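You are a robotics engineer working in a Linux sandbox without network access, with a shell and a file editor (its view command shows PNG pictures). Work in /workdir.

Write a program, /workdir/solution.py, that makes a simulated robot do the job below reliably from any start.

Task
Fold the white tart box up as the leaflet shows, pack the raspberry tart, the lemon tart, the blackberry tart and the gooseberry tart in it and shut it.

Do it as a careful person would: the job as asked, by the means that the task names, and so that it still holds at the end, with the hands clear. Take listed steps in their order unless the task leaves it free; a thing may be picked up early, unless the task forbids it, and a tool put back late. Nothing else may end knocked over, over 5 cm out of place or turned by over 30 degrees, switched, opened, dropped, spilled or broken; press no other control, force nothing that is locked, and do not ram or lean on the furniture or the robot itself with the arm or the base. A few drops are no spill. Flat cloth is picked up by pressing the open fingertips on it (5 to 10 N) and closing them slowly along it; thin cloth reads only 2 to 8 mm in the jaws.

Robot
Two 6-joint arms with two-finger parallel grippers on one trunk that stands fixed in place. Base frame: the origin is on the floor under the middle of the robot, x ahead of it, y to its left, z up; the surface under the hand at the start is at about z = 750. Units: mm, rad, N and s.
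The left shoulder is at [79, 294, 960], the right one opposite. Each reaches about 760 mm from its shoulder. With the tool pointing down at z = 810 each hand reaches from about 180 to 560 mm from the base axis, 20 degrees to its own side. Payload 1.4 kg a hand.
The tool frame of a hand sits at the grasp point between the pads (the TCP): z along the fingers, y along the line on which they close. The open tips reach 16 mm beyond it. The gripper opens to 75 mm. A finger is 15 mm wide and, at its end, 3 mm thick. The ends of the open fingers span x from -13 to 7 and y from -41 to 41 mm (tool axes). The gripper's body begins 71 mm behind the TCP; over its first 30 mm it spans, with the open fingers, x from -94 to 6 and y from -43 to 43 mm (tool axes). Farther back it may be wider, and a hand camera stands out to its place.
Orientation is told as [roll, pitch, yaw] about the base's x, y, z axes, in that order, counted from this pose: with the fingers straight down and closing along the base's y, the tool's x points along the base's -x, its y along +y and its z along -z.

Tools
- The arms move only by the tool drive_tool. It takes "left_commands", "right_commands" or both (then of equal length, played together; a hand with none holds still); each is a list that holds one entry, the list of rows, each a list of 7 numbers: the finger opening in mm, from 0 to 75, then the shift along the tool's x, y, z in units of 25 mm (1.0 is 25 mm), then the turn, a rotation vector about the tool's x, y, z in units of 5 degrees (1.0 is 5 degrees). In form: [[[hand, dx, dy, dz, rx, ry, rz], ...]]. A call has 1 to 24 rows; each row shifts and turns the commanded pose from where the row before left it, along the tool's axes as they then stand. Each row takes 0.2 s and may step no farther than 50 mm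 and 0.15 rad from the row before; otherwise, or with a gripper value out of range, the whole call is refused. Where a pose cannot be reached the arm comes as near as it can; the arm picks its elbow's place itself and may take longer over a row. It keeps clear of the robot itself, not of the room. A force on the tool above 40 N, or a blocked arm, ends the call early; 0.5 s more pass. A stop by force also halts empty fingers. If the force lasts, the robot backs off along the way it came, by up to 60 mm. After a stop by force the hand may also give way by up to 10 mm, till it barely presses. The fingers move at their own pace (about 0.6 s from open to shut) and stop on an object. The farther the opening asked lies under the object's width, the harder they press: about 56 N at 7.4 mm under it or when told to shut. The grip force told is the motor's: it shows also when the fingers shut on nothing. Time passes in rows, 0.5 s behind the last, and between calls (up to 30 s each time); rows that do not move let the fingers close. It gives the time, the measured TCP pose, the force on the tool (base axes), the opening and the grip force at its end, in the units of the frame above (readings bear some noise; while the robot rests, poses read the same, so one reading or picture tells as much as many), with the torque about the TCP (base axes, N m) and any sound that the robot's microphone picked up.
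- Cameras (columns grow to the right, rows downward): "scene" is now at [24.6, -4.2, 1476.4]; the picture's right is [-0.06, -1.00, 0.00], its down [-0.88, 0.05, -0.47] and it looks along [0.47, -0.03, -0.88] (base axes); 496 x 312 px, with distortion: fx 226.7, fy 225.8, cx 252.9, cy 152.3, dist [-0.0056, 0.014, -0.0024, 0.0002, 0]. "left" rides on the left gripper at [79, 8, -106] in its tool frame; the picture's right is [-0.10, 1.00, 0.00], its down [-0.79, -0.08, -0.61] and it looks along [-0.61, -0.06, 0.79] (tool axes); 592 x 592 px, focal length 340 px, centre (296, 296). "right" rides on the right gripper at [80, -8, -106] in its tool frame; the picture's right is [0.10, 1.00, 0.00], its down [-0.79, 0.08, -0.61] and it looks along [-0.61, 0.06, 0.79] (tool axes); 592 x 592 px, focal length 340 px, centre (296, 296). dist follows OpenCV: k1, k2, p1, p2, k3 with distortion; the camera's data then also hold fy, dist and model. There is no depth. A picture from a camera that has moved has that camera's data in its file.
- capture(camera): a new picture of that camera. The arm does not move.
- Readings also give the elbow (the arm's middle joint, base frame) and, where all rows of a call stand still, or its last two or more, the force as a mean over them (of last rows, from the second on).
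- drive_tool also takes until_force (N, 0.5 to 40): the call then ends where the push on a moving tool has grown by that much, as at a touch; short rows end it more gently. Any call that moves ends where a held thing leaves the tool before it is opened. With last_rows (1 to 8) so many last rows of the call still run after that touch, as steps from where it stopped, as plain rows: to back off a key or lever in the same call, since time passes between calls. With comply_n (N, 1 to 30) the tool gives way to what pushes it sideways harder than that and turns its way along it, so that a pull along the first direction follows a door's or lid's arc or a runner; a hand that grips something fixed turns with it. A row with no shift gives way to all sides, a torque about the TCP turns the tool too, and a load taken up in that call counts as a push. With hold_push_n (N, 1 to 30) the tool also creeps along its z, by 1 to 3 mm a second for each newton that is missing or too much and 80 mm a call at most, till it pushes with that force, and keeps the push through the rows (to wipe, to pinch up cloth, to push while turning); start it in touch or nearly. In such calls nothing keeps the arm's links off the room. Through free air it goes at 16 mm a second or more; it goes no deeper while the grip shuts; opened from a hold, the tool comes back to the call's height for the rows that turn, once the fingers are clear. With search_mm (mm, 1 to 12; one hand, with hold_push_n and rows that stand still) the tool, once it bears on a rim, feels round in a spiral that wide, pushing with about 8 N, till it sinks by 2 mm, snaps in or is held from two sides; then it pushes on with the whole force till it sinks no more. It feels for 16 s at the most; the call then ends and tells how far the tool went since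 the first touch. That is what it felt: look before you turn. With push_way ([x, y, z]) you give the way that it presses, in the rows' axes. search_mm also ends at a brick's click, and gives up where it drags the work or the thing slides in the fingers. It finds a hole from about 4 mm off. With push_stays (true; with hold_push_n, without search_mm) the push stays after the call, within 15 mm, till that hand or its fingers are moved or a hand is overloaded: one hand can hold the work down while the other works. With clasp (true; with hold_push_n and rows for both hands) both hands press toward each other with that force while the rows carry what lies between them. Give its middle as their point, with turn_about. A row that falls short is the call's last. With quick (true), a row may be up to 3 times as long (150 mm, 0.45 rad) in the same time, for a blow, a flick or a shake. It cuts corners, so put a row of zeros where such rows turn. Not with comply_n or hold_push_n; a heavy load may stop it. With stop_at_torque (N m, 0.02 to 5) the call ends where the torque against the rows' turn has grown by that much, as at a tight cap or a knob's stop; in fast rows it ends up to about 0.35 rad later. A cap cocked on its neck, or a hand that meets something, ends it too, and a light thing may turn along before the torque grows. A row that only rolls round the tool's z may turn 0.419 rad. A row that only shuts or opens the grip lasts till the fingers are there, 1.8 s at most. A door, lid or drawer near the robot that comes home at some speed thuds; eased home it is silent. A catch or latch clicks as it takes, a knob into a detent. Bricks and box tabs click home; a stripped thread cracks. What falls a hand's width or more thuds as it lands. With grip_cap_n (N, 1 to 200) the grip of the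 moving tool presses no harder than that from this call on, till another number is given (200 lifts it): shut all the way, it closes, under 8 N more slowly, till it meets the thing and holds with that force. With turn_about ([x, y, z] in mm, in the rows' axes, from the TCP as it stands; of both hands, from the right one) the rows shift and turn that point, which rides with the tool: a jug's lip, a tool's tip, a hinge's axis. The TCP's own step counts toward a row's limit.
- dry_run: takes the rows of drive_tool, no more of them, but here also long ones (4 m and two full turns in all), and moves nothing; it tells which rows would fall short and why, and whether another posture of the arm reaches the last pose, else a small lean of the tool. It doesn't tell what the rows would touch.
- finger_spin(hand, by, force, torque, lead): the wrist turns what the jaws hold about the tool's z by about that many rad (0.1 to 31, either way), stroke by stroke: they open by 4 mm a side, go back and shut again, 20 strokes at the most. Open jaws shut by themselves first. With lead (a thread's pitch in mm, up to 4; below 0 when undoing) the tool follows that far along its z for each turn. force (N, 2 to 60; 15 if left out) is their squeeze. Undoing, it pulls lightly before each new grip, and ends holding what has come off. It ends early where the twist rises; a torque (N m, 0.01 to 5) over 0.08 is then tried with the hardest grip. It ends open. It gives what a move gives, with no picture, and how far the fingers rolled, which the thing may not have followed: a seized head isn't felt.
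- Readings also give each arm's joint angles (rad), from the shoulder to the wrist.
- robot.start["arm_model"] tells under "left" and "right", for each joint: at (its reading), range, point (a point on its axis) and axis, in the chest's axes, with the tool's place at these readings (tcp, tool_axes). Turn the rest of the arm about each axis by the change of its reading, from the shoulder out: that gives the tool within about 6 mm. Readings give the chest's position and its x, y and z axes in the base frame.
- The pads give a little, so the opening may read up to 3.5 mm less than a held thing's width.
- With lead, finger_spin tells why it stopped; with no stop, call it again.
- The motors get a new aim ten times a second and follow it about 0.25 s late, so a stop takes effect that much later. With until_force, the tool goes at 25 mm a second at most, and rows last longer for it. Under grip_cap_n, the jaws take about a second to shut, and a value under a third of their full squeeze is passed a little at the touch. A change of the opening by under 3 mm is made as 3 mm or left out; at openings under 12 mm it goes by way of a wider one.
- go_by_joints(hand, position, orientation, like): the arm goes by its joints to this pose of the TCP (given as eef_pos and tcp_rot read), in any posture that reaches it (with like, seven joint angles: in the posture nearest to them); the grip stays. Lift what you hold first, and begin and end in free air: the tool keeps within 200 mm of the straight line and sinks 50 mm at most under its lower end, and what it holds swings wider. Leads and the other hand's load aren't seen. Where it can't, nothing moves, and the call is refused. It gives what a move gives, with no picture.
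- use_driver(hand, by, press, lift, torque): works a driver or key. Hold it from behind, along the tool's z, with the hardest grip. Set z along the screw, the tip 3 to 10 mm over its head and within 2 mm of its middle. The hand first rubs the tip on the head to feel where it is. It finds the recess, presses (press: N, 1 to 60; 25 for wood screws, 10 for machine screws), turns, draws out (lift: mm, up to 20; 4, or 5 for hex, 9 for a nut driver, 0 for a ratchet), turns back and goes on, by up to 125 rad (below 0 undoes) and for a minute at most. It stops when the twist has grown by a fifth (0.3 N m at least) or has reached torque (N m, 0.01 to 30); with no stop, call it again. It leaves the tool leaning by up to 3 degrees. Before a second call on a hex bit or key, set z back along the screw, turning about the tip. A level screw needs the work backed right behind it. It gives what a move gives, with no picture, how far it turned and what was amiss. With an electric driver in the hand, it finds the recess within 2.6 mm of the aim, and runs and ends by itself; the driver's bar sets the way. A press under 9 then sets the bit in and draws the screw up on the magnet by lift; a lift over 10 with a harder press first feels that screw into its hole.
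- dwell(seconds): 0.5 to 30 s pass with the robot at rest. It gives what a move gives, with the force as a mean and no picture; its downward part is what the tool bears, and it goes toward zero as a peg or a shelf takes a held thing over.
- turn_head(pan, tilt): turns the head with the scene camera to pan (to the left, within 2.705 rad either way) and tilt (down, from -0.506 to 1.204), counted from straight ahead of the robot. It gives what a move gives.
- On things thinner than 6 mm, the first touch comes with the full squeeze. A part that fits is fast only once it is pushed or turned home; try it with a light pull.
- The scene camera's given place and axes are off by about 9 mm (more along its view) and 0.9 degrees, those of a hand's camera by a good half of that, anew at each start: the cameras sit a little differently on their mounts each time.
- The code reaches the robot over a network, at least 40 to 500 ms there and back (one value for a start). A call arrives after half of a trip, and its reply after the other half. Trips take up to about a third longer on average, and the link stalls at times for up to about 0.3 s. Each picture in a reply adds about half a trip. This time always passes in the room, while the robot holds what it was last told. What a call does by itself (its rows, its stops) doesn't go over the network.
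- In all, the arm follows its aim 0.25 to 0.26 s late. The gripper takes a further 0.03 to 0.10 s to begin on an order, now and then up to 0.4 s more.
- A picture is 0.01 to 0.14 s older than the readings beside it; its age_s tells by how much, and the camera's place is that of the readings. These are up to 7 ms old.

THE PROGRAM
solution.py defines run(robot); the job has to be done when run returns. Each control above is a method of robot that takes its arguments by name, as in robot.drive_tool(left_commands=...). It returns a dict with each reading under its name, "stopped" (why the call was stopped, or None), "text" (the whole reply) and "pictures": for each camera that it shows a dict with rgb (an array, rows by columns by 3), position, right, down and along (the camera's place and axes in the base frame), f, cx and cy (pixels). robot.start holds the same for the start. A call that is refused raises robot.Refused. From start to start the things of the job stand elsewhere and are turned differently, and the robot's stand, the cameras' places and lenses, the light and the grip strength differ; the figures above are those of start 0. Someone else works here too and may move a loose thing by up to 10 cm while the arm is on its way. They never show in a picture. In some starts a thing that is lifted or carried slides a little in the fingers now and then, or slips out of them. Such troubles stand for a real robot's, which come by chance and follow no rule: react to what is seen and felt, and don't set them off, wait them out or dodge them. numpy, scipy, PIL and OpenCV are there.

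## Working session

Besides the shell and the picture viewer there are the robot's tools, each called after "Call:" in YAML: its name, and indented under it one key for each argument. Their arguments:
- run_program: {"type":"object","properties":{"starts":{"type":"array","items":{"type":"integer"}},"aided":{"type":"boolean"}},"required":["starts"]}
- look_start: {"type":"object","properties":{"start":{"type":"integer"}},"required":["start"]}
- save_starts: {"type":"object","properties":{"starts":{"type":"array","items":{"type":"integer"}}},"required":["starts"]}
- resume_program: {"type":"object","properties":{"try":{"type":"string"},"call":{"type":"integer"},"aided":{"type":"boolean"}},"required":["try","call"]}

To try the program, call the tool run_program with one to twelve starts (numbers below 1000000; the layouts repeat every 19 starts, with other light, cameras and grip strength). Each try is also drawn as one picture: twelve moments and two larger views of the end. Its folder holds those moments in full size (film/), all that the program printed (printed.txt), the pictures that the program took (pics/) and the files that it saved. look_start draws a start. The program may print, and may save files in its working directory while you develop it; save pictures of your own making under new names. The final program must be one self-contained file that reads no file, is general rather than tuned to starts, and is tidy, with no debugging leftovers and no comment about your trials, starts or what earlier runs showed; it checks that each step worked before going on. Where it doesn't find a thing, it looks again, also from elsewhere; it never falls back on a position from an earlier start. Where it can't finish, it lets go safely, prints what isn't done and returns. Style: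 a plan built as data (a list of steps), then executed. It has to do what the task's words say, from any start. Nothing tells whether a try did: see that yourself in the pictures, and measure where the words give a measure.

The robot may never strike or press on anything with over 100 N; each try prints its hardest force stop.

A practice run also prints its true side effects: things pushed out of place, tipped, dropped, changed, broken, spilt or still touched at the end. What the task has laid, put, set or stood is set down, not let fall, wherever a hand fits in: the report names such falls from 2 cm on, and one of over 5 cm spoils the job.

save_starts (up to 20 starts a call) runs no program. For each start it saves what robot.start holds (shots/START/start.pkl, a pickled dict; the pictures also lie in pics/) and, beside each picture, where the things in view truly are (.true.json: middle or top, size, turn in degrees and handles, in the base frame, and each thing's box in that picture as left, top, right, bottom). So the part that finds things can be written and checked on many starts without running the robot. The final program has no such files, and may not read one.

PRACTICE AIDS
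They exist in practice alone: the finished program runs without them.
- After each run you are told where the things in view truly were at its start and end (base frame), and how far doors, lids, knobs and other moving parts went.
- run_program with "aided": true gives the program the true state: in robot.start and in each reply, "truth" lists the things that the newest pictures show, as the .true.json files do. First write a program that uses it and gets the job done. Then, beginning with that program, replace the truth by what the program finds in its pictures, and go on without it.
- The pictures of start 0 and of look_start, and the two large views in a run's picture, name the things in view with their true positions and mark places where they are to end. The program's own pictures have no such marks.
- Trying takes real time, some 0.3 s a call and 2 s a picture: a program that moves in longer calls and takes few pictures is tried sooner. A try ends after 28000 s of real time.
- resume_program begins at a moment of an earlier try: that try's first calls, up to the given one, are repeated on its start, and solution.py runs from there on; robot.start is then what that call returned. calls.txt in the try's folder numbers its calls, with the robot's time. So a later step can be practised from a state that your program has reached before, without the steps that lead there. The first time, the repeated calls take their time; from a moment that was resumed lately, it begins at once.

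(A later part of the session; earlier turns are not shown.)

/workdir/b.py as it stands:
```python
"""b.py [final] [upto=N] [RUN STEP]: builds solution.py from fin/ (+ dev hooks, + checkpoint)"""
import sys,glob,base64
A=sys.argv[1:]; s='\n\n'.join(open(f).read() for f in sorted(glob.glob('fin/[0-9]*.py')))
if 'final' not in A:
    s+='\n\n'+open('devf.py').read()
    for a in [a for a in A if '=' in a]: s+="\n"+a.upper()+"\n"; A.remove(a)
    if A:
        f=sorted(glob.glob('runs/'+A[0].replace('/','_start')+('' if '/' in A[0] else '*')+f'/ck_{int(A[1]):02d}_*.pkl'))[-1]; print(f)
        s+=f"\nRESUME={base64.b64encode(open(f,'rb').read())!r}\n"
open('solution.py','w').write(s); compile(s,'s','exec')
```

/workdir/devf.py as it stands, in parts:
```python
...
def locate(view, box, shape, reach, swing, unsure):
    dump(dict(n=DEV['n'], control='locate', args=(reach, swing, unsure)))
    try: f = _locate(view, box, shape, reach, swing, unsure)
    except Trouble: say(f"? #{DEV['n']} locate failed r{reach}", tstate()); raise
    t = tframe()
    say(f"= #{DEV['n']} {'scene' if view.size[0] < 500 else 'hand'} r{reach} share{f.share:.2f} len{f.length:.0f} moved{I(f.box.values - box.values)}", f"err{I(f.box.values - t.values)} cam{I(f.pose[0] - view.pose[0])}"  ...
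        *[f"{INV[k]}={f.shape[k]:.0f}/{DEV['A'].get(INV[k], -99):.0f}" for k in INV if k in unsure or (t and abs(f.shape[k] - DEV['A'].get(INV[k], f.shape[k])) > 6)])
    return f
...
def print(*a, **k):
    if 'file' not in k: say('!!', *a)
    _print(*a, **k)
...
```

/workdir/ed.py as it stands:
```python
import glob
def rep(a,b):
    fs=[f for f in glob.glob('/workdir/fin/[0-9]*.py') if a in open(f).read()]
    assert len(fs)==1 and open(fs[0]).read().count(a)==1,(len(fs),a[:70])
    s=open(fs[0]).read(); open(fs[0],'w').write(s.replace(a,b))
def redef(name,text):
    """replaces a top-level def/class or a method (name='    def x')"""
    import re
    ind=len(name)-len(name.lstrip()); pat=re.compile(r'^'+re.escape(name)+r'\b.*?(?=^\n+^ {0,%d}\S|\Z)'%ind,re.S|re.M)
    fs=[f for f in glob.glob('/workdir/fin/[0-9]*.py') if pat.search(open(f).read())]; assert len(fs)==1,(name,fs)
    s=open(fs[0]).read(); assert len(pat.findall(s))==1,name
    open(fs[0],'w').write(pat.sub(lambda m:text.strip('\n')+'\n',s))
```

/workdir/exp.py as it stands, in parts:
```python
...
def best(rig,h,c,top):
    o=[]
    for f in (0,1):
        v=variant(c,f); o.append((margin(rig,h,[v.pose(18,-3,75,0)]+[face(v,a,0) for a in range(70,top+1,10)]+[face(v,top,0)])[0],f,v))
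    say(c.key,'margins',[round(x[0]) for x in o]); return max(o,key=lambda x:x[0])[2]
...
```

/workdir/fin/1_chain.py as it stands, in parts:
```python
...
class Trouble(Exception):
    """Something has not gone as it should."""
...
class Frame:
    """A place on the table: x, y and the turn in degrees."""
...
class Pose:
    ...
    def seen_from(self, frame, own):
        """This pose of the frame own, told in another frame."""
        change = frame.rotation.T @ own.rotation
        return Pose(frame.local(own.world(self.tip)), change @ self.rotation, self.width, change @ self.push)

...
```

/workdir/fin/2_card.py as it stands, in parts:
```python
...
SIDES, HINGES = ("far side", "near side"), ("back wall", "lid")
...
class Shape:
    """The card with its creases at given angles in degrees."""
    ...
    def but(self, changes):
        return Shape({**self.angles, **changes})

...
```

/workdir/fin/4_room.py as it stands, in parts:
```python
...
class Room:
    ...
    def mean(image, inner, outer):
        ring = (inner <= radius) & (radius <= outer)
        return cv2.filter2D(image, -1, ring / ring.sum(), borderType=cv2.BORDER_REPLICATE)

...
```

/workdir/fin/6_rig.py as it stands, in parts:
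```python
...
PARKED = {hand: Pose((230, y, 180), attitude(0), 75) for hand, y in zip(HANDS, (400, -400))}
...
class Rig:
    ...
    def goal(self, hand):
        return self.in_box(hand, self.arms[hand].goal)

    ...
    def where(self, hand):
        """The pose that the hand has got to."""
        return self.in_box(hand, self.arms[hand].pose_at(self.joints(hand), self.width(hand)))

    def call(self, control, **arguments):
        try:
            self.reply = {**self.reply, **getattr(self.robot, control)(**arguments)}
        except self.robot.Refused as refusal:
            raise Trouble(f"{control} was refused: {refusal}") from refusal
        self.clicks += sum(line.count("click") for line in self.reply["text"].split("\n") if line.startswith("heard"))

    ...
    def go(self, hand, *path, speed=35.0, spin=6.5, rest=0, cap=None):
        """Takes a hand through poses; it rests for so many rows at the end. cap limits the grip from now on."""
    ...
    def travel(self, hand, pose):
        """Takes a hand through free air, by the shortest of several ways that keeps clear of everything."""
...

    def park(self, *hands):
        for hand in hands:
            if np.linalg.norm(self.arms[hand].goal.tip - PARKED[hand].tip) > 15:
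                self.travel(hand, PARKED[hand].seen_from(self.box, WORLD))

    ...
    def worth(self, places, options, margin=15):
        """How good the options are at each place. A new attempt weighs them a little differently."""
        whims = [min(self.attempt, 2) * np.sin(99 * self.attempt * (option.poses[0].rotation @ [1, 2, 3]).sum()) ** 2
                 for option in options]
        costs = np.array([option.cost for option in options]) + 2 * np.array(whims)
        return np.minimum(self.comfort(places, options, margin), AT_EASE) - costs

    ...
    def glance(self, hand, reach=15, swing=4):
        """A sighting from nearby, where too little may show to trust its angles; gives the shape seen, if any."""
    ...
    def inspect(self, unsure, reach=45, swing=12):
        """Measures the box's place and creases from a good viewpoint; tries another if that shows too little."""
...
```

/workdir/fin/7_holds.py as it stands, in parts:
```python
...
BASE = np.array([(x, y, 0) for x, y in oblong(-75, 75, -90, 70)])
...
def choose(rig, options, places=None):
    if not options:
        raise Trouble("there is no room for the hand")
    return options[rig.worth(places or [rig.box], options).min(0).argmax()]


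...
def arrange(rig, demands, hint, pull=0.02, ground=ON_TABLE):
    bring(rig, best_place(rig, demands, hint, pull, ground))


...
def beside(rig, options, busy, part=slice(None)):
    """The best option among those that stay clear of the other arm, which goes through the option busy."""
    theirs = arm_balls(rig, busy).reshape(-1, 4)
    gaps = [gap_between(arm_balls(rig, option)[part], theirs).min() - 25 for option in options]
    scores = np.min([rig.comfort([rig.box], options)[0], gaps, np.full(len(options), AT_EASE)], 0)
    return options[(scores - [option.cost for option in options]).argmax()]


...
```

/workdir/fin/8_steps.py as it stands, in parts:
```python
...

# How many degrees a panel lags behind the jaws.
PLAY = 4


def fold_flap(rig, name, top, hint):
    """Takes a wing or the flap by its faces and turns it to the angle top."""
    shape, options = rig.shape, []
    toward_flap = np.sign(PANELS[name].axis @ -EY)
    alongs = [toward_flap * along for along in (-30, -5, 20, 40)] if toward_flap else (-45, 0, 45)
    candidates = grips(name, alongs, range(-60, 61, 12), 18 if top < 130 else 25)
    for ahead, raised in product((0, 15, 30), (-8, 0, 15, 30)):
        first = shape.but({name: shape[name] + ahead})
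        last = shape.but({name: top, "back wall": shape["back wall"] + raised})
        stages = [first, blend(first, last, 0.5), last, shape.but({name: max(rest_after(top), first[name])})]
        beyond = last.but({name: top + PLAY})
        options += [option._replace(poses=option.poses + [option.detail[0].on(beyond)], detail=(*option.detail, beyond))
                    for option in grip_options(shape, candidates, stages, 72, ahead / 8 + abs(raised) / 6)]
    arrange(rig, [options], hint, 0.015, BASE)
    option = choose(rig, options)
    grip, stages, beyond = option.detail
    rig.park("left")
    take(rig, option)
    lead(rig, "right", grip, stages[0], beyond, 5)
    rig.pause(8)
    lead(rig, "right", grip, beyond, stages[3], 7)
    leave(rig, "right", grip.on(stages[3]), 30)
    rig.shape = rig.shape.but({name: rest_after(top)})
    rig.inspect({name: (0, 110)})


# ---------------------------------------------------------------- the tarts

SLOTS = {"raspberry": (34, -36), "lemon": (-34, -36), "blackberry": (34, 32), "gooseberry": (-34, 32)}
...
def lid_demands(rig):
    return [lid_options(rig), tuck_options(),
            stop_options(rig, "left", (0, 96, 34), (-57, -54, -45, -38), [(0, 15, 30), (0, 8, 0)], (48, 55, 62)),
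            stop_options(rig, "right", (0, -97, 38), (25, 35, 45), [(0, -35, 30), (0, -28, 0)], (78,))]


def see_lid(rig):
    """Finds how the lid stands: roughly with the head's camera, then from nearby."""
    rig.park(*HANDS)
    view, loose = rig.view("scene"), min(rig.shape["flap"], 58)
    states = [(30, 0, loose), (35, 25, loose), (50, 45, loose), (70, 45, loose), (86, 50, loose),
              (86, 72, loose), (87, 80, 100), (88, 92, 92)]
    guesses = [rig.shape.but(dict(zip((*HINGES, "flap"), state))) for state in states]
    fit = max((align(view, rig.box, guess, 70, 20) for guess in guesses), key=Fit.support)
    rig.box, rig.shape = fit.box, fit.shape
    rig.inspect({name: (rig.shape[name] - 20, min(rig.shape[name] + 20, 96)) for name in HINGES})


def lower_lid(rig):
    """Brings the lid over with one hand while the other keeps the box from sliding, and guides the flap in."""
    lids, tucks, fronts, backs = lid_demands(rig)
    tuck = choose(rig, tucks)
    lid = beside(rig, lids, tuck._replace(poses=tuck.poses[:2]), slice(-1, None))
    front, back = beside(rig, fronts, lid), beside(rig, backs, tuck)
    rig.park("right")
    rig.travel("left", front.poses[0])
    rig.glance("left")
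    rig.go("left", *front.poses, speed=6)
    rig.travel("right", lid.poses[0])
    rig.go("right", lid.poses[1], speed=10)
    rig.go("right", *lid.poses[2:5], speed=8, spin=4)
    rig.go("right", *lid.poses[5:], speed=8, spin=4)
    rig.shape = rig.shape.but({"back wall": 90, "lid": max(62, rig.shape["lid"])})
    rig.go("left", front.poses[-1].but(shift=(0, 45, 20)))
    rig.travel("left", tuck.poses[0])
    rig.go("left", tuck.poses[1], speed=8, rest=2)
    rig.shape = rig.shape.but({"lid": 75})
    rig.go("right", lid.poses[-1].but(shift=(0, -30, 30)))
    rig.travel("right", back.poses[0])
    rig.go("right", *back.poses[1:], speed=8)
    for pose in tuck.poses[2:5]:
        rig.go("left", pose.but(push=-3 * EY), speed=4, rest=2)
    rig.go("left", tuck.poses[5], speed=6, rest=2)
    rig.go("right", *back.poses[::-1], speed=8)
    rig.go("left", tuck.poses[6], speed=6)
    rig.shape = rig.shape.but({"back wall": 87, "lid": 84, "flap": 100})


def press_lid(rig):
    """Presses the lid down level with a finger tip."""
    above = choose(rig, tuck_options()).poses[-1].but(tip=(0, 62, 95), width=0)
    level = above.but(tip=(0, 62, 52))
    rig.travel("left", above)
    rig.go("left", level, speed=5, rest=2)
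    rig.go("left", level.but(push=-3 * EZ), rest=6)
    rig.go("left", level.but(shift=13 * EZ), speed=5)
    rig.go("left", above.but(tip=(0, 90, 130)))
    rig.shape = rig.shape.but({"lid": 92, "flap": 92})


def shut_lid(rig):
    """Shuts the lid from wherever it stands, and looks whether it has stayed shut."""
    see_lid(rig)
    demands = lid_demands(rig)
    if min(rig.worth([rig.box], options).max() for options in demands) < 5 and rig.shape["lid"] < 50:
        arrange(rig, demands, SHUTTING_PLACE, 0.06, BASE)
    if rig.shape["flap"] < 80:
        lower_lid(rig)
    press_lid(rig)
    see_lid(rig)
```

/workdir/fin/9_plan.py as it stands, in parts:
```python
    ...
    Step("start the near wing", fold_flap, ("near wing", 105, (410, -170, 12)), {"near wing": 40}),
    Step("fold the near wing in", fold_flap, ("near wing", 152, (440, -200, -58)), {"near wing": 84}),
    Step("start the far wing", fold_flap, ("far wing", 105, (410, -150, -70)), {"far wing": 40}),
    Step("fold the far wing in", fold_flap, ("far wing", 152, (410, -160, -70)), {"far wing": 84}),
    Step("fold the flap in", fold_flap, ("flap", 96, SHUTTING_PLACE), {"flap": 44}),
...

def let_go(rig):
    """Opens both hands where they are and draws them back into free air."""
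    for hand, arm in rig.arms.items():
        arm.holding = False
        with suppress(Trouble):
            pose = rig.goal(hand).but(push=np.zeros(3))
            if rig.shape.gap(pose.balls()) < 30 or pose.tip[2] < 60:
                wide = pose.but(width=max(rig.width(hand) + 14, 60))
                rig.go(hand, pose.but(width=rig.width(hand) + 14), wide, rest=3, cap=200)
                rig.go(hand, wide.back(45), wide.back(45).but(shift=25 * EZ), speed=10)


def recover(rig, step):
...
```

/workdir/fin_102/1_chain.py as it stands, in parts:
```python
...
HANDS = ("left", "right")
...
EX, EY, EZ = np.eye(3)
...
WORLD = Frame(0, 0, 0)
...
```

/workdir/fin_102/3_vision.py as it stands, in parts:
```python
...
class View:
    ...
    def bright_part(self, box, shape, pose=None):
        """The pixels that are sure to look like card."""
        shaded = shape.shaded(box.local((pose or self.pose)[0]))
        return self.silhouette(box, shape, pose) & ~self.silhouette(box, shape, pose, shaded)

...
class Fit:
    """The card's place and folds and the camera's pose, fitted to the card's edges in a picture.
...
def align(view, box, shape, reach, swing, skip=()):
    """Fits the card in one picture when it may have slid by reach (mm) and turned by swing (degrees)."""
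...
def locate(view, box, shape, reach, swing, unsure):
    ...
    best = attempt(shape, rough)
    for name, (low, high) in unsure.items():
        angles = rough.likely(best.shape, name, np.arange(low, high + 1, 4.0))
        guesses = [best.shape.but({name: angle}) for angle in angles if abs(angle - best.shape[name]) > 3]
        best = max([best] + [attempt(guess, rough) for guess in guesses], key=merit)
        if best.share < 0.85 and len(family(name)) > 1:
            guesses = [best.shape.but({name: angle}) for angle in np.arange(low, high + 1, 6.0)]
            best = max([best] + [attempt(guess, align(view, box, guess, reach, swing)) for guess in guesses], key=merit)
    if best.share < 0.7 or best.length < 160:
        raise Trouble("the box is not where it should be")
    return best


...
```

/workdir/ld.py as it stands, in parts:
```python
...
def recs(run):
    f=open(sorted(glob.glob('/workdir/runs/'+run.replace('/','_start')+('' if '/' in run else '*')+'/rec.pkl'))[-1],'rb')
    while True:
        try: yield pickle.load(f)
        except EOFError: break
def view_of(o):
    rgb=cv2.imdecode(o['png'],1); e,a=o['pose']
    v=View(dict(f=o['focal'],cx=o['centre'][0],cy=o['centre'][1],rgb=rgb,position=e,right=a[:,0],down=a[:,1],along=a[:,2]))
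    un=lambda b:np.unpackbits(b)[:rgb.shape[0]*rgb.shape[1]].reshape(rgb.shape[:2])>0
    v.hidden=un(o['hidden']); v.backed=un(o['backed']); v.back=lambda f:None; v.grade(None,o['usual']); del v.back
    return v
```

```bash
cd /workdir; ./L 105 '^ #' 220 | grep -n "" | sed -n '/== 18/,$p' | cut -d: -f2- | cut -c1-180; n=$(grep "== 19" runs/105_start9/log.txt | sed 's/.*#\([0-9]*\) .*/\1/'); ./N 105 $((n+4)) $((n+42)) | grep "^#" | cut -c1-150
```

```text
== 18 see that all four are in #453 t1167 B[361,-69,5] BW31 FBe87 FFe90 FL52 FS91 FW90 FWg87 IW98 LID-2 NBe87 NFe90 NS90 NW88 WT81
= #455 hand r45 share1.00 len872 moved[1,1,0] err[8,12,2] cam[0,0,0]
* choose left comfort20 cost0 z[0,0,-100] x[87,50,0] at[3,2,142] 
* spot_tarts r[31,-38]/[33,-39,12] l[-36,-36]/[-34,-36,12] b[30,28]/[33,27,12] g[-36,29]/[-34,29,12] 
== 19 shut the lid #457 t1175 B[361,-69,5] BW31 FBe87 FFe90 FL52 FS91 FW90 FWg87 IW98 LID-2 NBe87 NFe90 NS90 NW88 WT81
= #461 hand r45 share0.99 len1348 moved[-12,8,1] err[6,14,2] cam[0,0,3] BW=31/31 LID=-1/-2
* see_lid [31,-1,56] B[361,-69,5] BW31 FBe87 FFe90 FL52 FS91 FW90 FWg87 IW98 LID-2 NBe87 NFe90 NS90 NW88 WT81
* choose left comfort85 cost0 z[0,-42,-91] x[-100,0,0] at[0,60,115] 
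* beside right comfort23 cost0 z[64,45,-62] x[-54,84,5] at[0,16,109] gap34 
* beside left comfort25 cost3 z[0,-84,-54] x[0,54,-84] at[0,96,34] gap95 
* beside right comfort64 cost0 z[0,42,-91] x[0,-91,-42] at[0,-97,38] gap80 
= #464 hand r15 share1.00 len396 moved[-3,5,1] err[3,18,3] cam[0,-1,0] BW=17/31
* choose left comfort87 cost0 z[0,-42,-91] x[-100,0,0] at[0,60,115] 
!#485 stopped in row 8 (left hand): the force on the tool passed its limit at 42 N (the readings are from after the 
!! shut the lid: stopped in row 8 (left hand): the force on the tool passed its limit at 42 N (the readings are from after the stop); the commanded pose is now the measur
!#487  heard: thud, thud, thud, thud
= #489 scene r140 share0.74 len888 moved[-12,91,-10] err[82,-423,5] cam[0,0,1] FS=96/89 BW=98/68 LID=82/55 FWg=91/77 FL=100/101
? #491 locate failed r20 B[270,464,-7] BW68 FBe88 FFe90 FL101 FS89 FW90 FWg77 IW98 LID55 NBe88 NFe90 NS90 NW88 WT81
? #495 locate failed r20 B[270,464,-7] BW68 FBe88 FFe90 FL101 FS89 FW90 FWg77 IW98 LID55 NBe88 NFe90 NS90 NW88 WT81
= #498 scene r140 share0.78 len1124 moved[8,3,-1] err[90,-420,4] cam[0,0,2] FS=97/89 BW=101/68 LID=81/55 FWg=91/77 FL=100/101
= #502 hand r45 share0.85 len212 moved[38,-40,2] err[175,-478,20] cam[0,0,-1] FS=96/89 BW=71/68 LID=59/55 FWg=91/77 FL=58/101
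* see_lid [71,59,58] B[270,464,-7] BW68 FBe88 FFe90 FL101 FS89 FW90 FWg77 IW98 LID55 NBe88 NFe90 NS90 NW88 WT81
* choose left comfort11 cost0 z[0,-42,-91] x[-100,0,0] at[0,60,115] 
* beside right comfort-21 cost0 z[64,45,-62] x[54,-84,-5] at[0,16,109] gap34 
* beside left comfort-27 cost5 z[0,-81,-59] x[0,59,-81] at[0,96,34] gap53 
* beside right comfort-36 cost0 z[0,42,-91] x[0,-91,-42] at[0,-97,38] gap80 
! travel gap left -22
= #506 hand r15 share1.00 len196 moved[-1,6,0] err[174,-471,20] cam[0,-1,1] FS=96/89 FWg=91/77 FL=58/101
! travel gap right 2
! travel gap left -21
! travel gap right -15
* choose left comfort17 cost0 z[0,-42,-91] x[-100,0,0] at[0,60,115] 
! travel gap left -7
! travel gap right -17
? #536 locate failed r45 B[270,464,-7] BW68 FBe88 FFe90 FL101 FS89 FW90 FWg77 IW98 LID55 NBe88 NFe90 NS90 NW88 WT81
? #540 locate failed r45 B[270,464,-7] BW68 FBe88 FFe90 FL101 FS89 FW90 FWg77 IW98 LID55 NBe88 NFe90 NS90 NW88 WT81
= #543 scene r140 share1.00 len864 moved[-7,-125,0] err[184,-665,11] cam[0,0,-1] FS=96/89 BW=88/68 LID=82/55 FWg=91/77
* see_lid [88,82,100] B[270,464,-7] BW68 FBe88 FFe90 FL101 FS89 FW90 FWg77 IW98 LID55 NBe88 NFe90 NS90 NW88 WT81
? #546 locate failed r45 B[270,464,-7] BW68 FBe88 FFe90 FL101 FS89 FW90 FWg77 IW98 LID55 NBe88 NFe90 NS90 NW88 WT81
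? #548 locate failed r45 B[270,464,-7] BW68 FBe88 FFe90 FL101 FS89 FW90 FWg77 IW98 LID55 NBe88 NFe90 NS90 NW88 WT81
= #550 scene r140 share0.95 len836 moved[0,-28,0] err[186,-695,9] cam[0,0,0] FS=96/89 BW=88/68 LID=82/55 FWg=91/77
* see_lid [88,82,100] B[270,464,-7] BW68 FBe88 FFe90 FL101 FS89 FW90 FWg77 IW98 LID55 NBe88 NFe90 NS90 NW88 WT81
* choose left comfort29 cost6 z[50,-37,-78] x[-87,-21,-45] at[0,60,115] 
? #561 locate failed r45 B[270,464,-7] BW68 FBe88 FFe90 FL101 FS89 FW90 FWg77 IW98 LID55 NBe88 NFe90 NS90 NW88 WT81
= #563 hand r45 share0.93 len308 moved[15,-14,4] err[202,-696,12] cam[0,0,-1] FS=96/89 BW=93/68 LID=83/55 FWg=91/77
* see_lid [93,83,100] B[270,464,-7] BW68 FBe88 FFe90 FL101 FS89 FW90 FWg77 IW98 LID55 NBe88 NFe90 NS90 NW88 WT81
!! The box is folded, packed and shut.
== end #564 t1501 B[270,464,-7] BW68 FBe88 FFe90 FL101 FS89 FW90 FWg77 IW98 LID55 NBe88 NFe90 NS90 NW88 WT81
#462 r g[-177,-326,180] e[0,-1,0] w75 G0 F[-2,3,-2]
#463 l g[0,111,64] e[-4,5,-7] w49 G0 F[-1,-1,2]
#465 l g[0,96,34] e[0,2,-3] w49 G0 F[-3,2,3]
#467 r g[-32,-314,90] e[-2,1,1] w0 G41 F[1,-4,-3]
#468 r g[0,-278,77] e[-1,2,-3] w0 G41 F[0,-4,-3]
#470 r g[0,-64,200] e[3,-1,1] w0 G41 F[2,-2,-1] LID13
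#471 r g[0,16,109] e[35,2,41] w0 G41 F[-4,-11,12] B[377,-48,11]z767 BW91 FBe97 FWg83 LID41
#472 l g[0,141,54] e[5,3,-5] w50 G0 F[2,-1,-3] B[367,-12,8] FBe100 FWg81 NBe100
#473 l g[0,75,160] e[-5,6,-4] w44 G0 F[-5,4,0] B[361,-3,7] BW90 FBe90 FL48 FS89 FWg80 LID39 NBe90
#474 l g[0,75,87] e[3,-26,19] w47 G18 F[-3,6,14] B[365,0,5] BW84 FBe89 FL98 FWg78 LID47 NBe89
#475 r g[0,-14,139] e[7,0,3] w0 G41 F[1,1,-2] BW82 LID48
#476 r g[0,-132,68] e[2,0,1] w50 G0 F[-5,1,0] FL97
#477 r g[0,-97,38] e[3,0,0] w50 G0 F[-4,-1,1] FL96
#478 l g[0,68,87] e[4,-27,20] w45 G5 F[-2,7,14] B[365,0,4] BW78 FL95 LID51
#479 l g[0,61,87] e[3,-26,20] w45 G4 F[-2,8,16] B[365,-4,5] FBe88 FL94
#480 l g[0,55,87] e[4,-25,21] w45 G4 F[1,5,16] B[366,-9,4] BW77 LID52
#481 l g[0,57,68] e[4,-26,30] w45 G5 F[-4,9,36] B[367,-10,4] FL108 FS88 FWg77
#482 r g[0,-132,68] e[2,1,-1] w50 G0 F[0,1,-3] B[368,-10,4] BW78 FWg76
#483 l g[0,60,115] e[5,-11,3] w45 G4 F[1,-2,0] B[363,1,5] BW90 FL85 FS89 LID34 NBe90
#484 l g[0,62,95] e[6,-31,21] w33 G53 F[-4,1,11] B[365,7,4] BW72 FL95 LID51 NBe89
#486 l g[6,14,122] e[0,0,0] w32 G48 F[-3,3,1] B[368,7,2] BW68 FL101 FWg77 LID55 NBe88
#487 l g[-68,465,180] e[-3,0,2] w75 G0 F[3,0,1] B[270,464,-7]
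#488 r g[-182,-327,180] e[0,0,-2] w74 G0 F[3,-2,0]
#490 l g[-26,22,187] e[-1,1,-2] w75 G0 F[-4,4,-3]
#492 l g[-132,356,180] e[-2,2,5] w75 G0 F[2,1,2]
#494 r g[-94,-76,158] e[-2,-1,-2] w74 G0 F[0,-1,2]
#497 r g[-109,-444,180] e[1,1,-1] w74 G0 F[1,0,-1]
```

View /workdir/runs/105_start9/film.png

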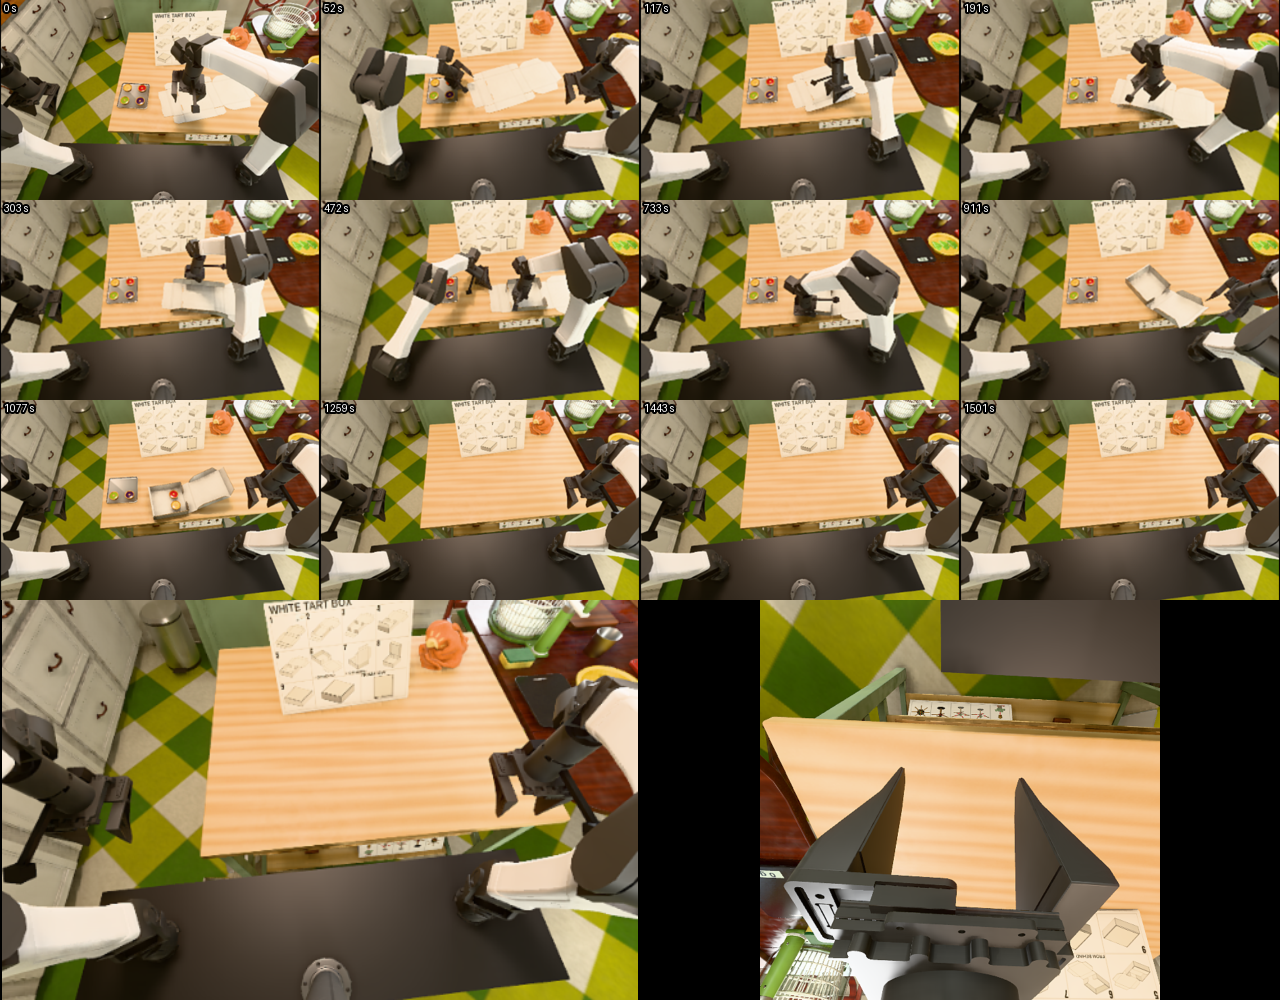

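```bash
cd /workdir
sed -n 1,100p fin/3_vision*; grep -n "best_place\|choose\|dwell" runs/095_start9/log.txt | tail -14 | cut -c1-190
```

```text
# ---------------------------------------------------------------- seeing


def project(points, pose, focal, centre):
    local = (points - pose[0]) @ pose[1]
    return local[..., :2] / np.maximum(local[..., 2:], 1e-3) * focal + centre


class View:
    """A picture without distortion, its camera's pose and how unsure that is (rad, mm)."""

    def __init__(self, picture):
        self.focal = float(picture["f"])
        self.centre = np.array([picture["cx"], picture["cy"]], float)
        self.rgb = np.ascontiguousarray(picture["rgb"])
        if "dist" in picture:
            lens = np.array([[self.focal, 0, self.centre[0]], [0, picture["fy"], self.centre[1]], [0, 0, 1]])
            plain = np.array([[self.focal, 0, self.centre[0]], [0, self.focal, self.centre[1]], [0, 0, 1]])
            self.rgb = cv2.undistort(self.rgb, lens, np.array(picture["dist"], float), None, plain)
        axes = np.array([picture["right"], picture["down"], picture["along"]]).T
        self.pose, self.spread = (np.array(picture["position"], float), orthonormal(axes)), np.repeat([0.02, 5.0], 3)
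        self.size = np.array(self.rgb.shape[1::-1])
        light = np.log(cv2.GaussianBlur(self.rgb.astype(np.float32), (0, 0), 0.7) + 10)
        # Green and blue against red: these tell the card from the wood also in shadows.
        self.tint = light[..., 1:] - light[..., :1]
        bright = light.max(2)
        self.dark = cv2.dilate((bright < np.percentile(bright, 75) - 1.0).astype(np.uint8), np.ones((3, 3), np.uint8)) > 0
        self.hidden, self.backed = np.zeros(self.rgb.shape[:2], bool), np.ones(self.rgb.shape[:2], bool)
        self.tone, self.wood, self.white = None, np.array([-0.22, -0.6]), np.array([-0.08, -0.2])

    def project(self, points, pose=None):
        return project(points, pose or self.pose, self.focal, self.centre)

    def at(self, image, pixels):
        """An image's values at these pixels, or at the nearest ones in it."""
        columns, rows = np.moveaxis(np.clip(pixels + 0.5, 0, self.size - 1).astype(int), -1, 0)
        return image[rows, columns]

    def shows(self, points, pose=None, border=4):
        """Whether points lie in the picture and not behind the robot."""
        pixels = self.project(points, pose)
        return ((pixels > border) & (pixels < self.size - 1 - border)).all(-1) & ~self.at(self.hidden, pixels)

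    def hide(self, balls):
        """Marks what these balls cover."""
        mask, depths = self.hidden.astype(np.uint8), (balls[:, :3] - self.pose[0]) @ self.pose[1][:, 2]
        for pixel, depth, radius in zip(self.project(balls[:, :3]), depths, balls[:, 3]):
            if depth > radius + 5:
                stretch = np.hypot(1, np.linalg.norm(pixel - self.centre) / self.focal)
                if stretch < 3:
                    size = int(self.focal * radius * stretch / np.sqrt(depth ** 2 - radius ** 2)) + 1
                    cv2.circle(mask, (int(pixel[0]), int(pixel[1])), size, 1, -1)
        self.hidden = mask > 0

    def back(self, is_wood):
        """Finds the pixels with bare table behind them."""
        pixels = np.stack(np.meshgrid(*(np.arange(3.5, count, 8) for count in self.size)), -1)
        rays = np.dstack([(pixels - self.centre) / self.focal, np.ones(pixels.shape[:2])]) @ self.pose[1].T
        wood = is_wood(self.pose[0] + rays * (TABLE - self.pose[0][2]) / np.minimum(rays[..., 2:], -1e-3))
        self.backed = cv2.resize(wood.astype(np.uint8), tuple(self.size), interpolation=cv2.INTER_NEAREST) > 0

    def grade(self, is_wood, usual=None):
        """Sets the tone: 0 for wood, 1 for card. Where one of them hardly shows, the camera's usual tints serve."""
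        self.back(is_wood)
        tints = self.tint[self.backed & ~self.hidden & ~self.dark & (self.tint[..., 1] > -1.1)]
        if len(tints) > 500:
            level = np.percentile(tints[:, 1], [8, 97]).mean()
            self.wood, self.white = (np.median(tints[side * (tints[:, 1] - level) >= 0], 0) for side in (-1, 1))
        if usual is not None and (len(tints) <= 500 or np.abs([self.wood, self.white] - usual).max() > 0.12):
            self.wood, self.white = usual
        self.tone = (self.tint[..., 1] - self.wood[1]) / max(self.white[1] - self.wood[1], 0.15)

    def bright_part(self, box, shape, pose=None):
        """The pixels that are sure to look like card."""
        shaded = shape.shaded(box.local((pose or self.pose)[0]))
        return self.silhouette(box, shape, pose) & ~self.silhouette(box, shape, pose, shaded)

    def silhouette(self, box, shape, pose=None, names=PANELS):
        """The pixels that the card covers."""
        position, rotation = pose or self.pose
        mask = np.zeros(self.hidden.shape, np.uint8)
        for faces in shape.solids(names):
            corners = [corner for face in faces for corner in in_front(box.world(face), position, rotation[:, 2])]
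            if len(corners) > 2:
                pixels = np.round(self.project(np.array(corners), pose) * 4).astype(np.int32)
                cv2.fillConvexPoly(mask, cv2.convexHull(pixels), 1, shift=2)
        return mask > 0


def in_front(polygon, position, along):
    """The part of a polygon that lies before a camera."""
    depth = (polygon - position) @ along - 15
    kept = []
    for i in range(len(polygon)):
        if depth[i - 1] * depth[i] < 0:
            kept.append(polygon[i] + (polygon[i - 1] - polygon[i]) * depth[i] / (depth[i] - depth[i - 1]))
        if depth[i] >= 0:
            kept.append(polygon[i])
    return kept

305:* choose right comfort21 cost1 near wing al5 lean-24 f1 
311: #292 dwell B[445,-172,15]z758 BW31 FBe87 FFe90 FL40 FS91 FW90 IW98 LID3 NBe87 NFe90 NS90 NW100 WT81
318:* best_place [426,-165,22]->[455,-175,-58] hint(440, -200, -58) worth[19] space55 
319:* choose right comfort63 cost0 near side al0 lean0 f-1 
328:* choose right comfort23 cost1 near wing al5 lean-24 f-1 
334: #312 dwell B[452,-207,-60] BW32 FBe87 FFe90 FL45 FS91 FW90 IW98 LID3 NBe87 NFe90 NS90 NW154 WT81
341:* best_place [458,-181,-58]->[458,-181,-58] hint(410, -150, -70) worth[15] space53 
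342:* choose right comfort23 cost5 far wing al-30 lean60 f1 
348: #324 dwell B[442,-186,-58]z755 BW31 FBe87 FFe90 FL45 FS91 FW90 FWg104 IW98 LID2 NBe87 NFe90 NS90 NW88 WT81
355:* best_place [458,-176,-58]->[458,-176,-58] hint(410, -160, -70) worth[15] space52 
356:* choose right comfort23 cost5 far wing al-5 lean24 f1 
362: #335 dwell B[428,-180,-54] BW31 FBe87 FFe90 FL45 FS91 FW90 FWg152 IW98 NBe87 NFe90 NS90 NW88 WT81
372:* best_place [467,-176,-58]->[380,-55,40] hint(380, -130, 0) worth[20,20,19,19] space-20 
373:* choose right comfort40 cost0 near side al0 lean0 f-1 
```

```bash
cd /workdir; cat > ar.py <<'E'
from ld import *
# whiteness of the believed silhouette in the view that follows a locate (uses truth-free stored box of next record)
for run in sys.argv[1:]:
    out=[];v=None
    for o in recs(run):
        if o['control']=='view': v=o
        elif o['control']=='locate' and (v['step']>=12 or v['n']%3==0):
            V=view_of(v); r,s,u=o['args']
            try: f=locate(V,Frame(*v['box']),Shape(v['angles']),r,s,u)
            except Trouble: continue
            part=V.bright_part(f.box,f.shape,f.pose)&~V.hidden&~V.dark
            out.append((round(float((V.tone[part]>0.45).mean()),2) if part.any() else -1,v['n'],v['camera'][0],int(part.sum())))
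    print(run,len(out),sorted(out)[:14])
E
timeout 560 python3 ar.py 105 & timeout 560 python3 ar.py 095/14 104; wait
```

```text
095/14 31 [(0.91, 403, 's', 5179), (0.92, 379, 's', 5139), (0.92, 383, 's', 5128), (0.92, 387, 's', 5182), (0.92, 391, 's', 5169), (0.92, 395, 's', 5183), (0.92, 399, 's', 5171), (0.92, 407, 's', 5159), (0.95, 385, 'r', 56908), (0.95, 393, 'r', 57451), (0.95, 401, 'r', 57475), (0.95, 409, 'r', 57840), (0.96, 126, 's', 8222), (0.96, 273, 'r', 9058)]
104 28 [(0.69, 508, 'r', 12225), (0.83, 490, 's', 7257), (0.83, 494, 's', 7265), (0.86, 464, 's', 7260), (0.87, 500, 'r', 81351), (0.89, 441, 's', 7278), (0.91, 492, 'r', 69781), (0.91, 496, 'r', 70015), (0.93, 418, 's', 7281), (0.93, 466, 'r', 71039), (0.93, 511, 'l', 17370), (0.95, 443, 'r', 71062), (0.96, 393, 's', 7281), (0.96, 478, 'l', 51012)]
105 27 [(0.05, 563, 'r', 33280), (0.28, 502, 'r', 28055), (0.43, 489, 's', 2503), (0.51, 498, 's', 2435), (0.69, 543, 's', 1928), (0.71, 506, 'l', 21268), (0.72, 550, 's', 1883), (0.85, 455, 'l', 80366), (0.85, 461, 'r', 55673), (0.88, 432, 's', 5751), (0.89, 434, 'r', 62315), (0.9, 410, 's', 5777), (0.9, 464, 'l', 6357), (0.91, 412, 'r', 61151)]
```

```bash
cd /workdir; python3 - <<'E'
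from ed import *
rep('''    if best.share < 0.7 or best.length < 160:
''','''    tones = view.tone[view.bright_part(best.box, best.shape, best.pose) & ~view.hidden & ~view.dark]
    if best.share < 0.7 or best.length < 160 or (tones > 0.45).sum() < 0.55 * len(tones):
''')
redef('def let_go','''
def let_go(rig):
    """Opens the hands where they are and draws them back into free air."""
    for hand, arm in rig.arms.items():
        arm.holding = False
        if not rig.is_parked(hand):
            with suppress(Trouble):
                pose = rig.where(hand)
                wide = pose.but(width=min(max(pose.width + 14, 60), 75))
                rig.go(hand, pose.but(width=pose.width + 14), wide, rest=3, cap=200)
                rig.go(hand, wide.back(45), wide.back(45).but(shift=25 * EZ), speed=10)
''')
redef('    def park','''    def is_parked(self, hand):
        return np.linalg.norm(self.arms[hand].goal.tip - PARKED[hand].tip) < 15

    def park(self, *hands):
        for hand in hands:
            if not self.is_parked(hand):
                self.travel(hand, PARKED[hand].seen_from(self.box, WORLD))
''')
rep('''    def call(self, control, **arguments):''','''    def lag(self, hand):
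        """How far the finger tips are held back from their goal."""
        return np.linalg.norm(self.where(hand).tip - self.goal(hand).tip)

    def call(self, control, **arguments):''')
rep('''# How many degrees a panel lags behind the jaws.
PLAY = 4


def fold_flap(rig, name, top, hint):
    """Takes a wing or the flap by its faces and turns it to the angle top."""''','''WINGS = {"near wing": (440, -200, -58), "far wing": (410, -160, -70)}


def fold_flap(rig, name, top, hint, play=4):
    """Takes a wing or the flap by its faces and turns it to the angle top; the jaws go on by play."""''')
rep("top + PLAY","top + play")
rep('''# ---------------------------------------------------------------- the tarts
''','''def fold_wing_in(rig, name):
    """Creases a wing as far as the hand can go over the lid, so that it stays square and clears the box's side."""
    fold_flap(rig, name, 152, WINGS[name], 12)


# ---------------------------------------------------------------- the tarts
''')
rep('fold_flap, ("near wing", 152, (440, -200, -58))','fold_wing_in, ("near wing",)')
rep('fold_flap, ("far wing", 152, (410, -160, -70))','fold_wing_in, ("far wing",)')
redef('def see_lid','''
def see_lid(rig):
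    """Finds how the lid stands: roughly with the head's camera, then from nearby."""
    rig.park(*HANDS)
    view, loose = rig.view("scene"), min(rig.shape["flap"], 58)
    states = [(30, 0, loose), (35, 25, loose), (50, 45, loose), (70, 45, loose), (86, 50, loose), (86, 68, loose),
              (87, 83, 100), (88, 92, 92)]
    guesses = [rig.shape.but(dict(zip((*HINGES, "flap"), state))) for state in states]
    fit = max((align(view, rig.box, guess, 70, 20) for guess in guesses), key=Fit.support)
    rig.box, rig.shape = fit.box, fit.shape
    rig.inspect({name: (rig.shape[name] - 20, min(rig.shape[name] + 20, 96)) for name in HINGES})
''')
redef('def lower_lid','''
def lower_lid(rig):
    """Brings the lid over with one hand while the other keeps the box from sliding, and guides the flap in."""
    lids, tucks, fronts, backs = demands = lid_demands(rig)
    if min(rig.worth([rig.box], options).max() for options in demands) < 5:
        arrange(rig, demands, SHUTTING_PLACE, 0.06, BASE)
    tuck = choose(rig, tucks)
    lid = beside(rig, lids, tuck._replace(poses=tuck.poses[:2]), slice(-1, None))
    front, back = beside(rig, fronts, lid), beside(rig, backs, tuck)
    rig.park("right")
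    rig.travel("left", front.poses[0])
    rig.glance("left")
    rig.go("left", *front.poses, speed=6)
    raise_lid(rig, lid.poses)
    rig.go("left", front.poses[-1].but(shift=(0, 45, 20)))
    rig.travel("left", tuck.poses[0])
    rig.go("left", tuck.poses[1], speed=8, rest=2)
    if rig.lag("left") > 14:
        raise Trouble("the flap is not where it should be")
    rig.shape = rig.shape.but({"lid": 75})
    rig.go("right", lid.poses[-1].but(shift=(0, -30, 30)))
    rig.travel("right", back.poses[0])
    rig.go("right", *back.poses[1:], speed=8)
    for pose in tuck.poses[2:5]:
        rig.go("left", pose.but(push=-3 * EY), speed=4, rest=2)
    rig.go("left", tuck.poses[5], speed=6, rest=2)
    rig.go("right", *back.poses[::-1], speed=8)
    rig.go("left", tuck.poses[6], speed=6)
    rig.shape = rig.shape.but({"back wall": 87, "lid": 84, "flap": 100})


def raise_lid(rig, poses):
    """Pushes the lid up and over with the right hand; lets it down again if a wing catches."""
    rig.travel("right", poses[0])
    rig.go("right", *poses[1:-2], speed=8, spin=4)
    for count in (len(poses) - 1, len(poses)):
        rig.go("right", poses[count - 1], speed=8, spin=4, rest=2)
        if rig.lag("right") > 13:
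            rig.go("right", *poses[:count][::-1], speed=12, spin=5)
            rig.shape = rig.shape.but(dict.fromkeys(WINGS, 80))
            raise Trouble("a wing has caught on the box's side")
    rig.shape = rig.shape.but({"back wall": 90, "lid": max(62, rig.shape["lid"])})
''')
redef('def shut_lid','''
def shut_lid(rig):
    """Shuts the lid from wherever it stands, and looks whether it has stayed shut."""
    see_lid(rig)
    if rig.shape["flap"] < 80:
        for name in WINGS:
            if rig.shape[name] < 82:
                fold_wing_in(rig, name)
        lower_lid(rig)
        see_lid(rig)
    if rig.shape["flap"] >= 80:
        press_lid(rig)
        see_lid(rig)
''')
E
ls runs/095_start9/ck_*; python3 b.py first=8 tries=3 095/9 9
```

```text
runs/095_start9/ck_00_0.pkl
runs/095_start9/ck_01_4.pkl
runs/095_start9/ck_02_34.pkl
runs/095_start9/ck_03_84.pkl
runs/095_start9/ck_04_136.pkl
runs/095_start9/ck_05_197.pkl
runs/095_start9/ck_06_213.pkl
runs/095_start9/ck_07_250.pkl
runs/095_start9/ck_08_265.pkl
runs/095_start9/ck_09_277.pkl
runs/095_start9/ck_10_297.pkl
runs/095_start9/ck_11_317.pkl
runs/095_start9/ck_12_329.pkl
runs/095_start9/ck_13_340.pkl
runs/095_start9/ck_09_277.pkl
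```

```bash
cd /workdir; python3 b.py first=8 tries=3 095/9 8
```

```text
runs/095_start9/ck_08_265.pkl
```

Call:
resume_program:
  try: "095_start9"
  call: 265
  aided: true

```text
start 9: the program ran to its end; ended at 1348 s after 247 calls; force stops 0; side effects: tart blackberry broken; picture: runs/106_start9/film.png
truly, at the start (base frame, mm): white tart box middle [456.0, -169.0, 751.0], turned -167.0 degrees; raspberry tart middle [505.0, 133.0, 763.0], turned 88.0 degrees; lemon tart middle [508.0, 219.0, 763.0], turned 88.0 degrees; blackberry tart middle [419.0, 136.0, 763.0], turned 88.0 degrees; gooseberry tart middle [422.0, 222.0, 763.0], turned 88.0 degrees; white tart box right front ear middle [321.0, -80.0, 751.0], turned to -0.0 degrees (shut 90.0, open 0.0); white tart box right side middle [348.0, -195.0, 751.0], turned to 0.0 degrees (shut 90.0, open 0.0); white tart box front wall middle [429.0, -56.0, 751.0], turned to -0.0 degrees (shut 90.0, open 0.0); white tart box wall top middle [423.0, -29.0, 751.0], turned to -0.0 degrees (shut 90.0, open 0.0); white tart box inner wall middle [417.0, -2.0, 751.0], turned to 0.0 degrees (shut 90.0, open 0.0); white tart box left front ear middle [537.0, -29.0, 751.0], turned to -0.0 degrees (shut 90.0, open 0.0); white tart box right back ear middle [374.0, -307.0, 751.0], turned to 0.0 degrees (shut 90.0, open 0.0); white tart box left side middle [564.0, -144.0, 751.0], turned to 0.0 degrees (shut 90.0, open 0.0); white tart box back wall middle [482.0, -282.0, 751.0], turned to -0.0 degrees (shut 90.0, open 0.0); small baking sheet middle [463.0, 177.0, 755.0], turned 88.0 degrees; white tart box left back ear middle [590.0, -257.0, 751.0], turned to 0.0 degrees (shut 90.0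, open 0.0)
truly, at the end (base frame, mm): white tart box middle [372.0, -312.0, 751.0], turned 137.0 degrees; raspberry tart middle [373.0, -362.0, 762.0], turned -52.0 degrees; white tart box inside top [371.0, -313.0, 753.0], turned 137.0 degrees; lemon tart middle [325.0, -316.0, 762.0], turned 37.0 degrees; blackberry tart middle [420.0, -320.0, 762.0], turned -36.0 degrees; gooseberry tart middle [369.0, -270.0, 762.0], turned 38.0 degrees; white tart box wall top middle [433.0, -248.0, 801.0], turned to 80.7 degrees (shut 90.0, open 0.0); white tart box front wall middle [435.0, -245.0, 776.0], turned to 89.5 degrees (shut 90.0, open 0.0); white tart box right front ear middle [391.0, -209.0, 776.0], turned to 89.6 degrees (shut 90.0, open 0.0); white tart box inner wall middle [430.0, -250.0, 777.0], turned to 98.4 degrees (shut 90.0, open 0.0); white tart box right side middle [309.0, -253.0, 776.0], turned to 90.2 degrees (shut 90.0, open 0.0); white tart box right back ear middle [268.0, -337.0, 776.0], turned to 87.9 degrees (shut 90.0, open 0.0); white tart box left side middle [435.0, -371.0, 776.0], turned to 90.8 degrees (shut 90.0, open 0.0); white tart box left back ear middle [353.0, -417.0, 776.0], turned to 87.5 degrees (shut 90.0, open 0.0); white tart box back wall middle [293.0, -396.0, 756.0], turned to 10.7 degrees (shut 90.0, open 0.0); white tart box right lid wing middle [186.0, -387.0, 842.0], turned to 84.5 degrees (shut 90.0, open 0.0)
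truly, parts that move: white tart box right front ear turns from 90 (shut) to 0 (open) degrees: -0 at the start, -28.2 to 139.3 on the way, 89.6 at the end; white tart box right side turns from 90 (shut) to 0 (open) degrees: 0 at the start, 0 to 148.3 on the way, 90.2 at the end; white tart box front wall turns from 90 (shut) to 0 (open) degrees: -0 at the start, -1.7 to 90.5 on the way, 89.5 at the end; white tart box wall top turns from 90 (shut) to 0 (open) degrees: -0 at the start, -0.1 to 106.4 on the way, 80.7 at the end; white tart box inner wall turns from 90 (shut) to 0 (open) degrees: 0 at the start, 0 to 112.1 on the way, 98.4 at the end; white tart box left front ear turns from 90 (shut) to 0 (open) degrees: -0 at the start, -33.4 to 131.4 on the way, 89.6 at the end; white tart box right back ear turns from 90 (shut) to 0 (open) degrees: 0 at the start, -28.8 to 149 on the way, 87.9 at the end; white tart box left side turns from 90 (shut) to 0 (open) degrees: 0 at the start, 0 to 149.5 on the way, 90.8 at the end
shut the lid: a wing has caught on the box's side
shut the lid: the near wing is not in the jaws
shut the lid: the left arm is in the robot's own way
```

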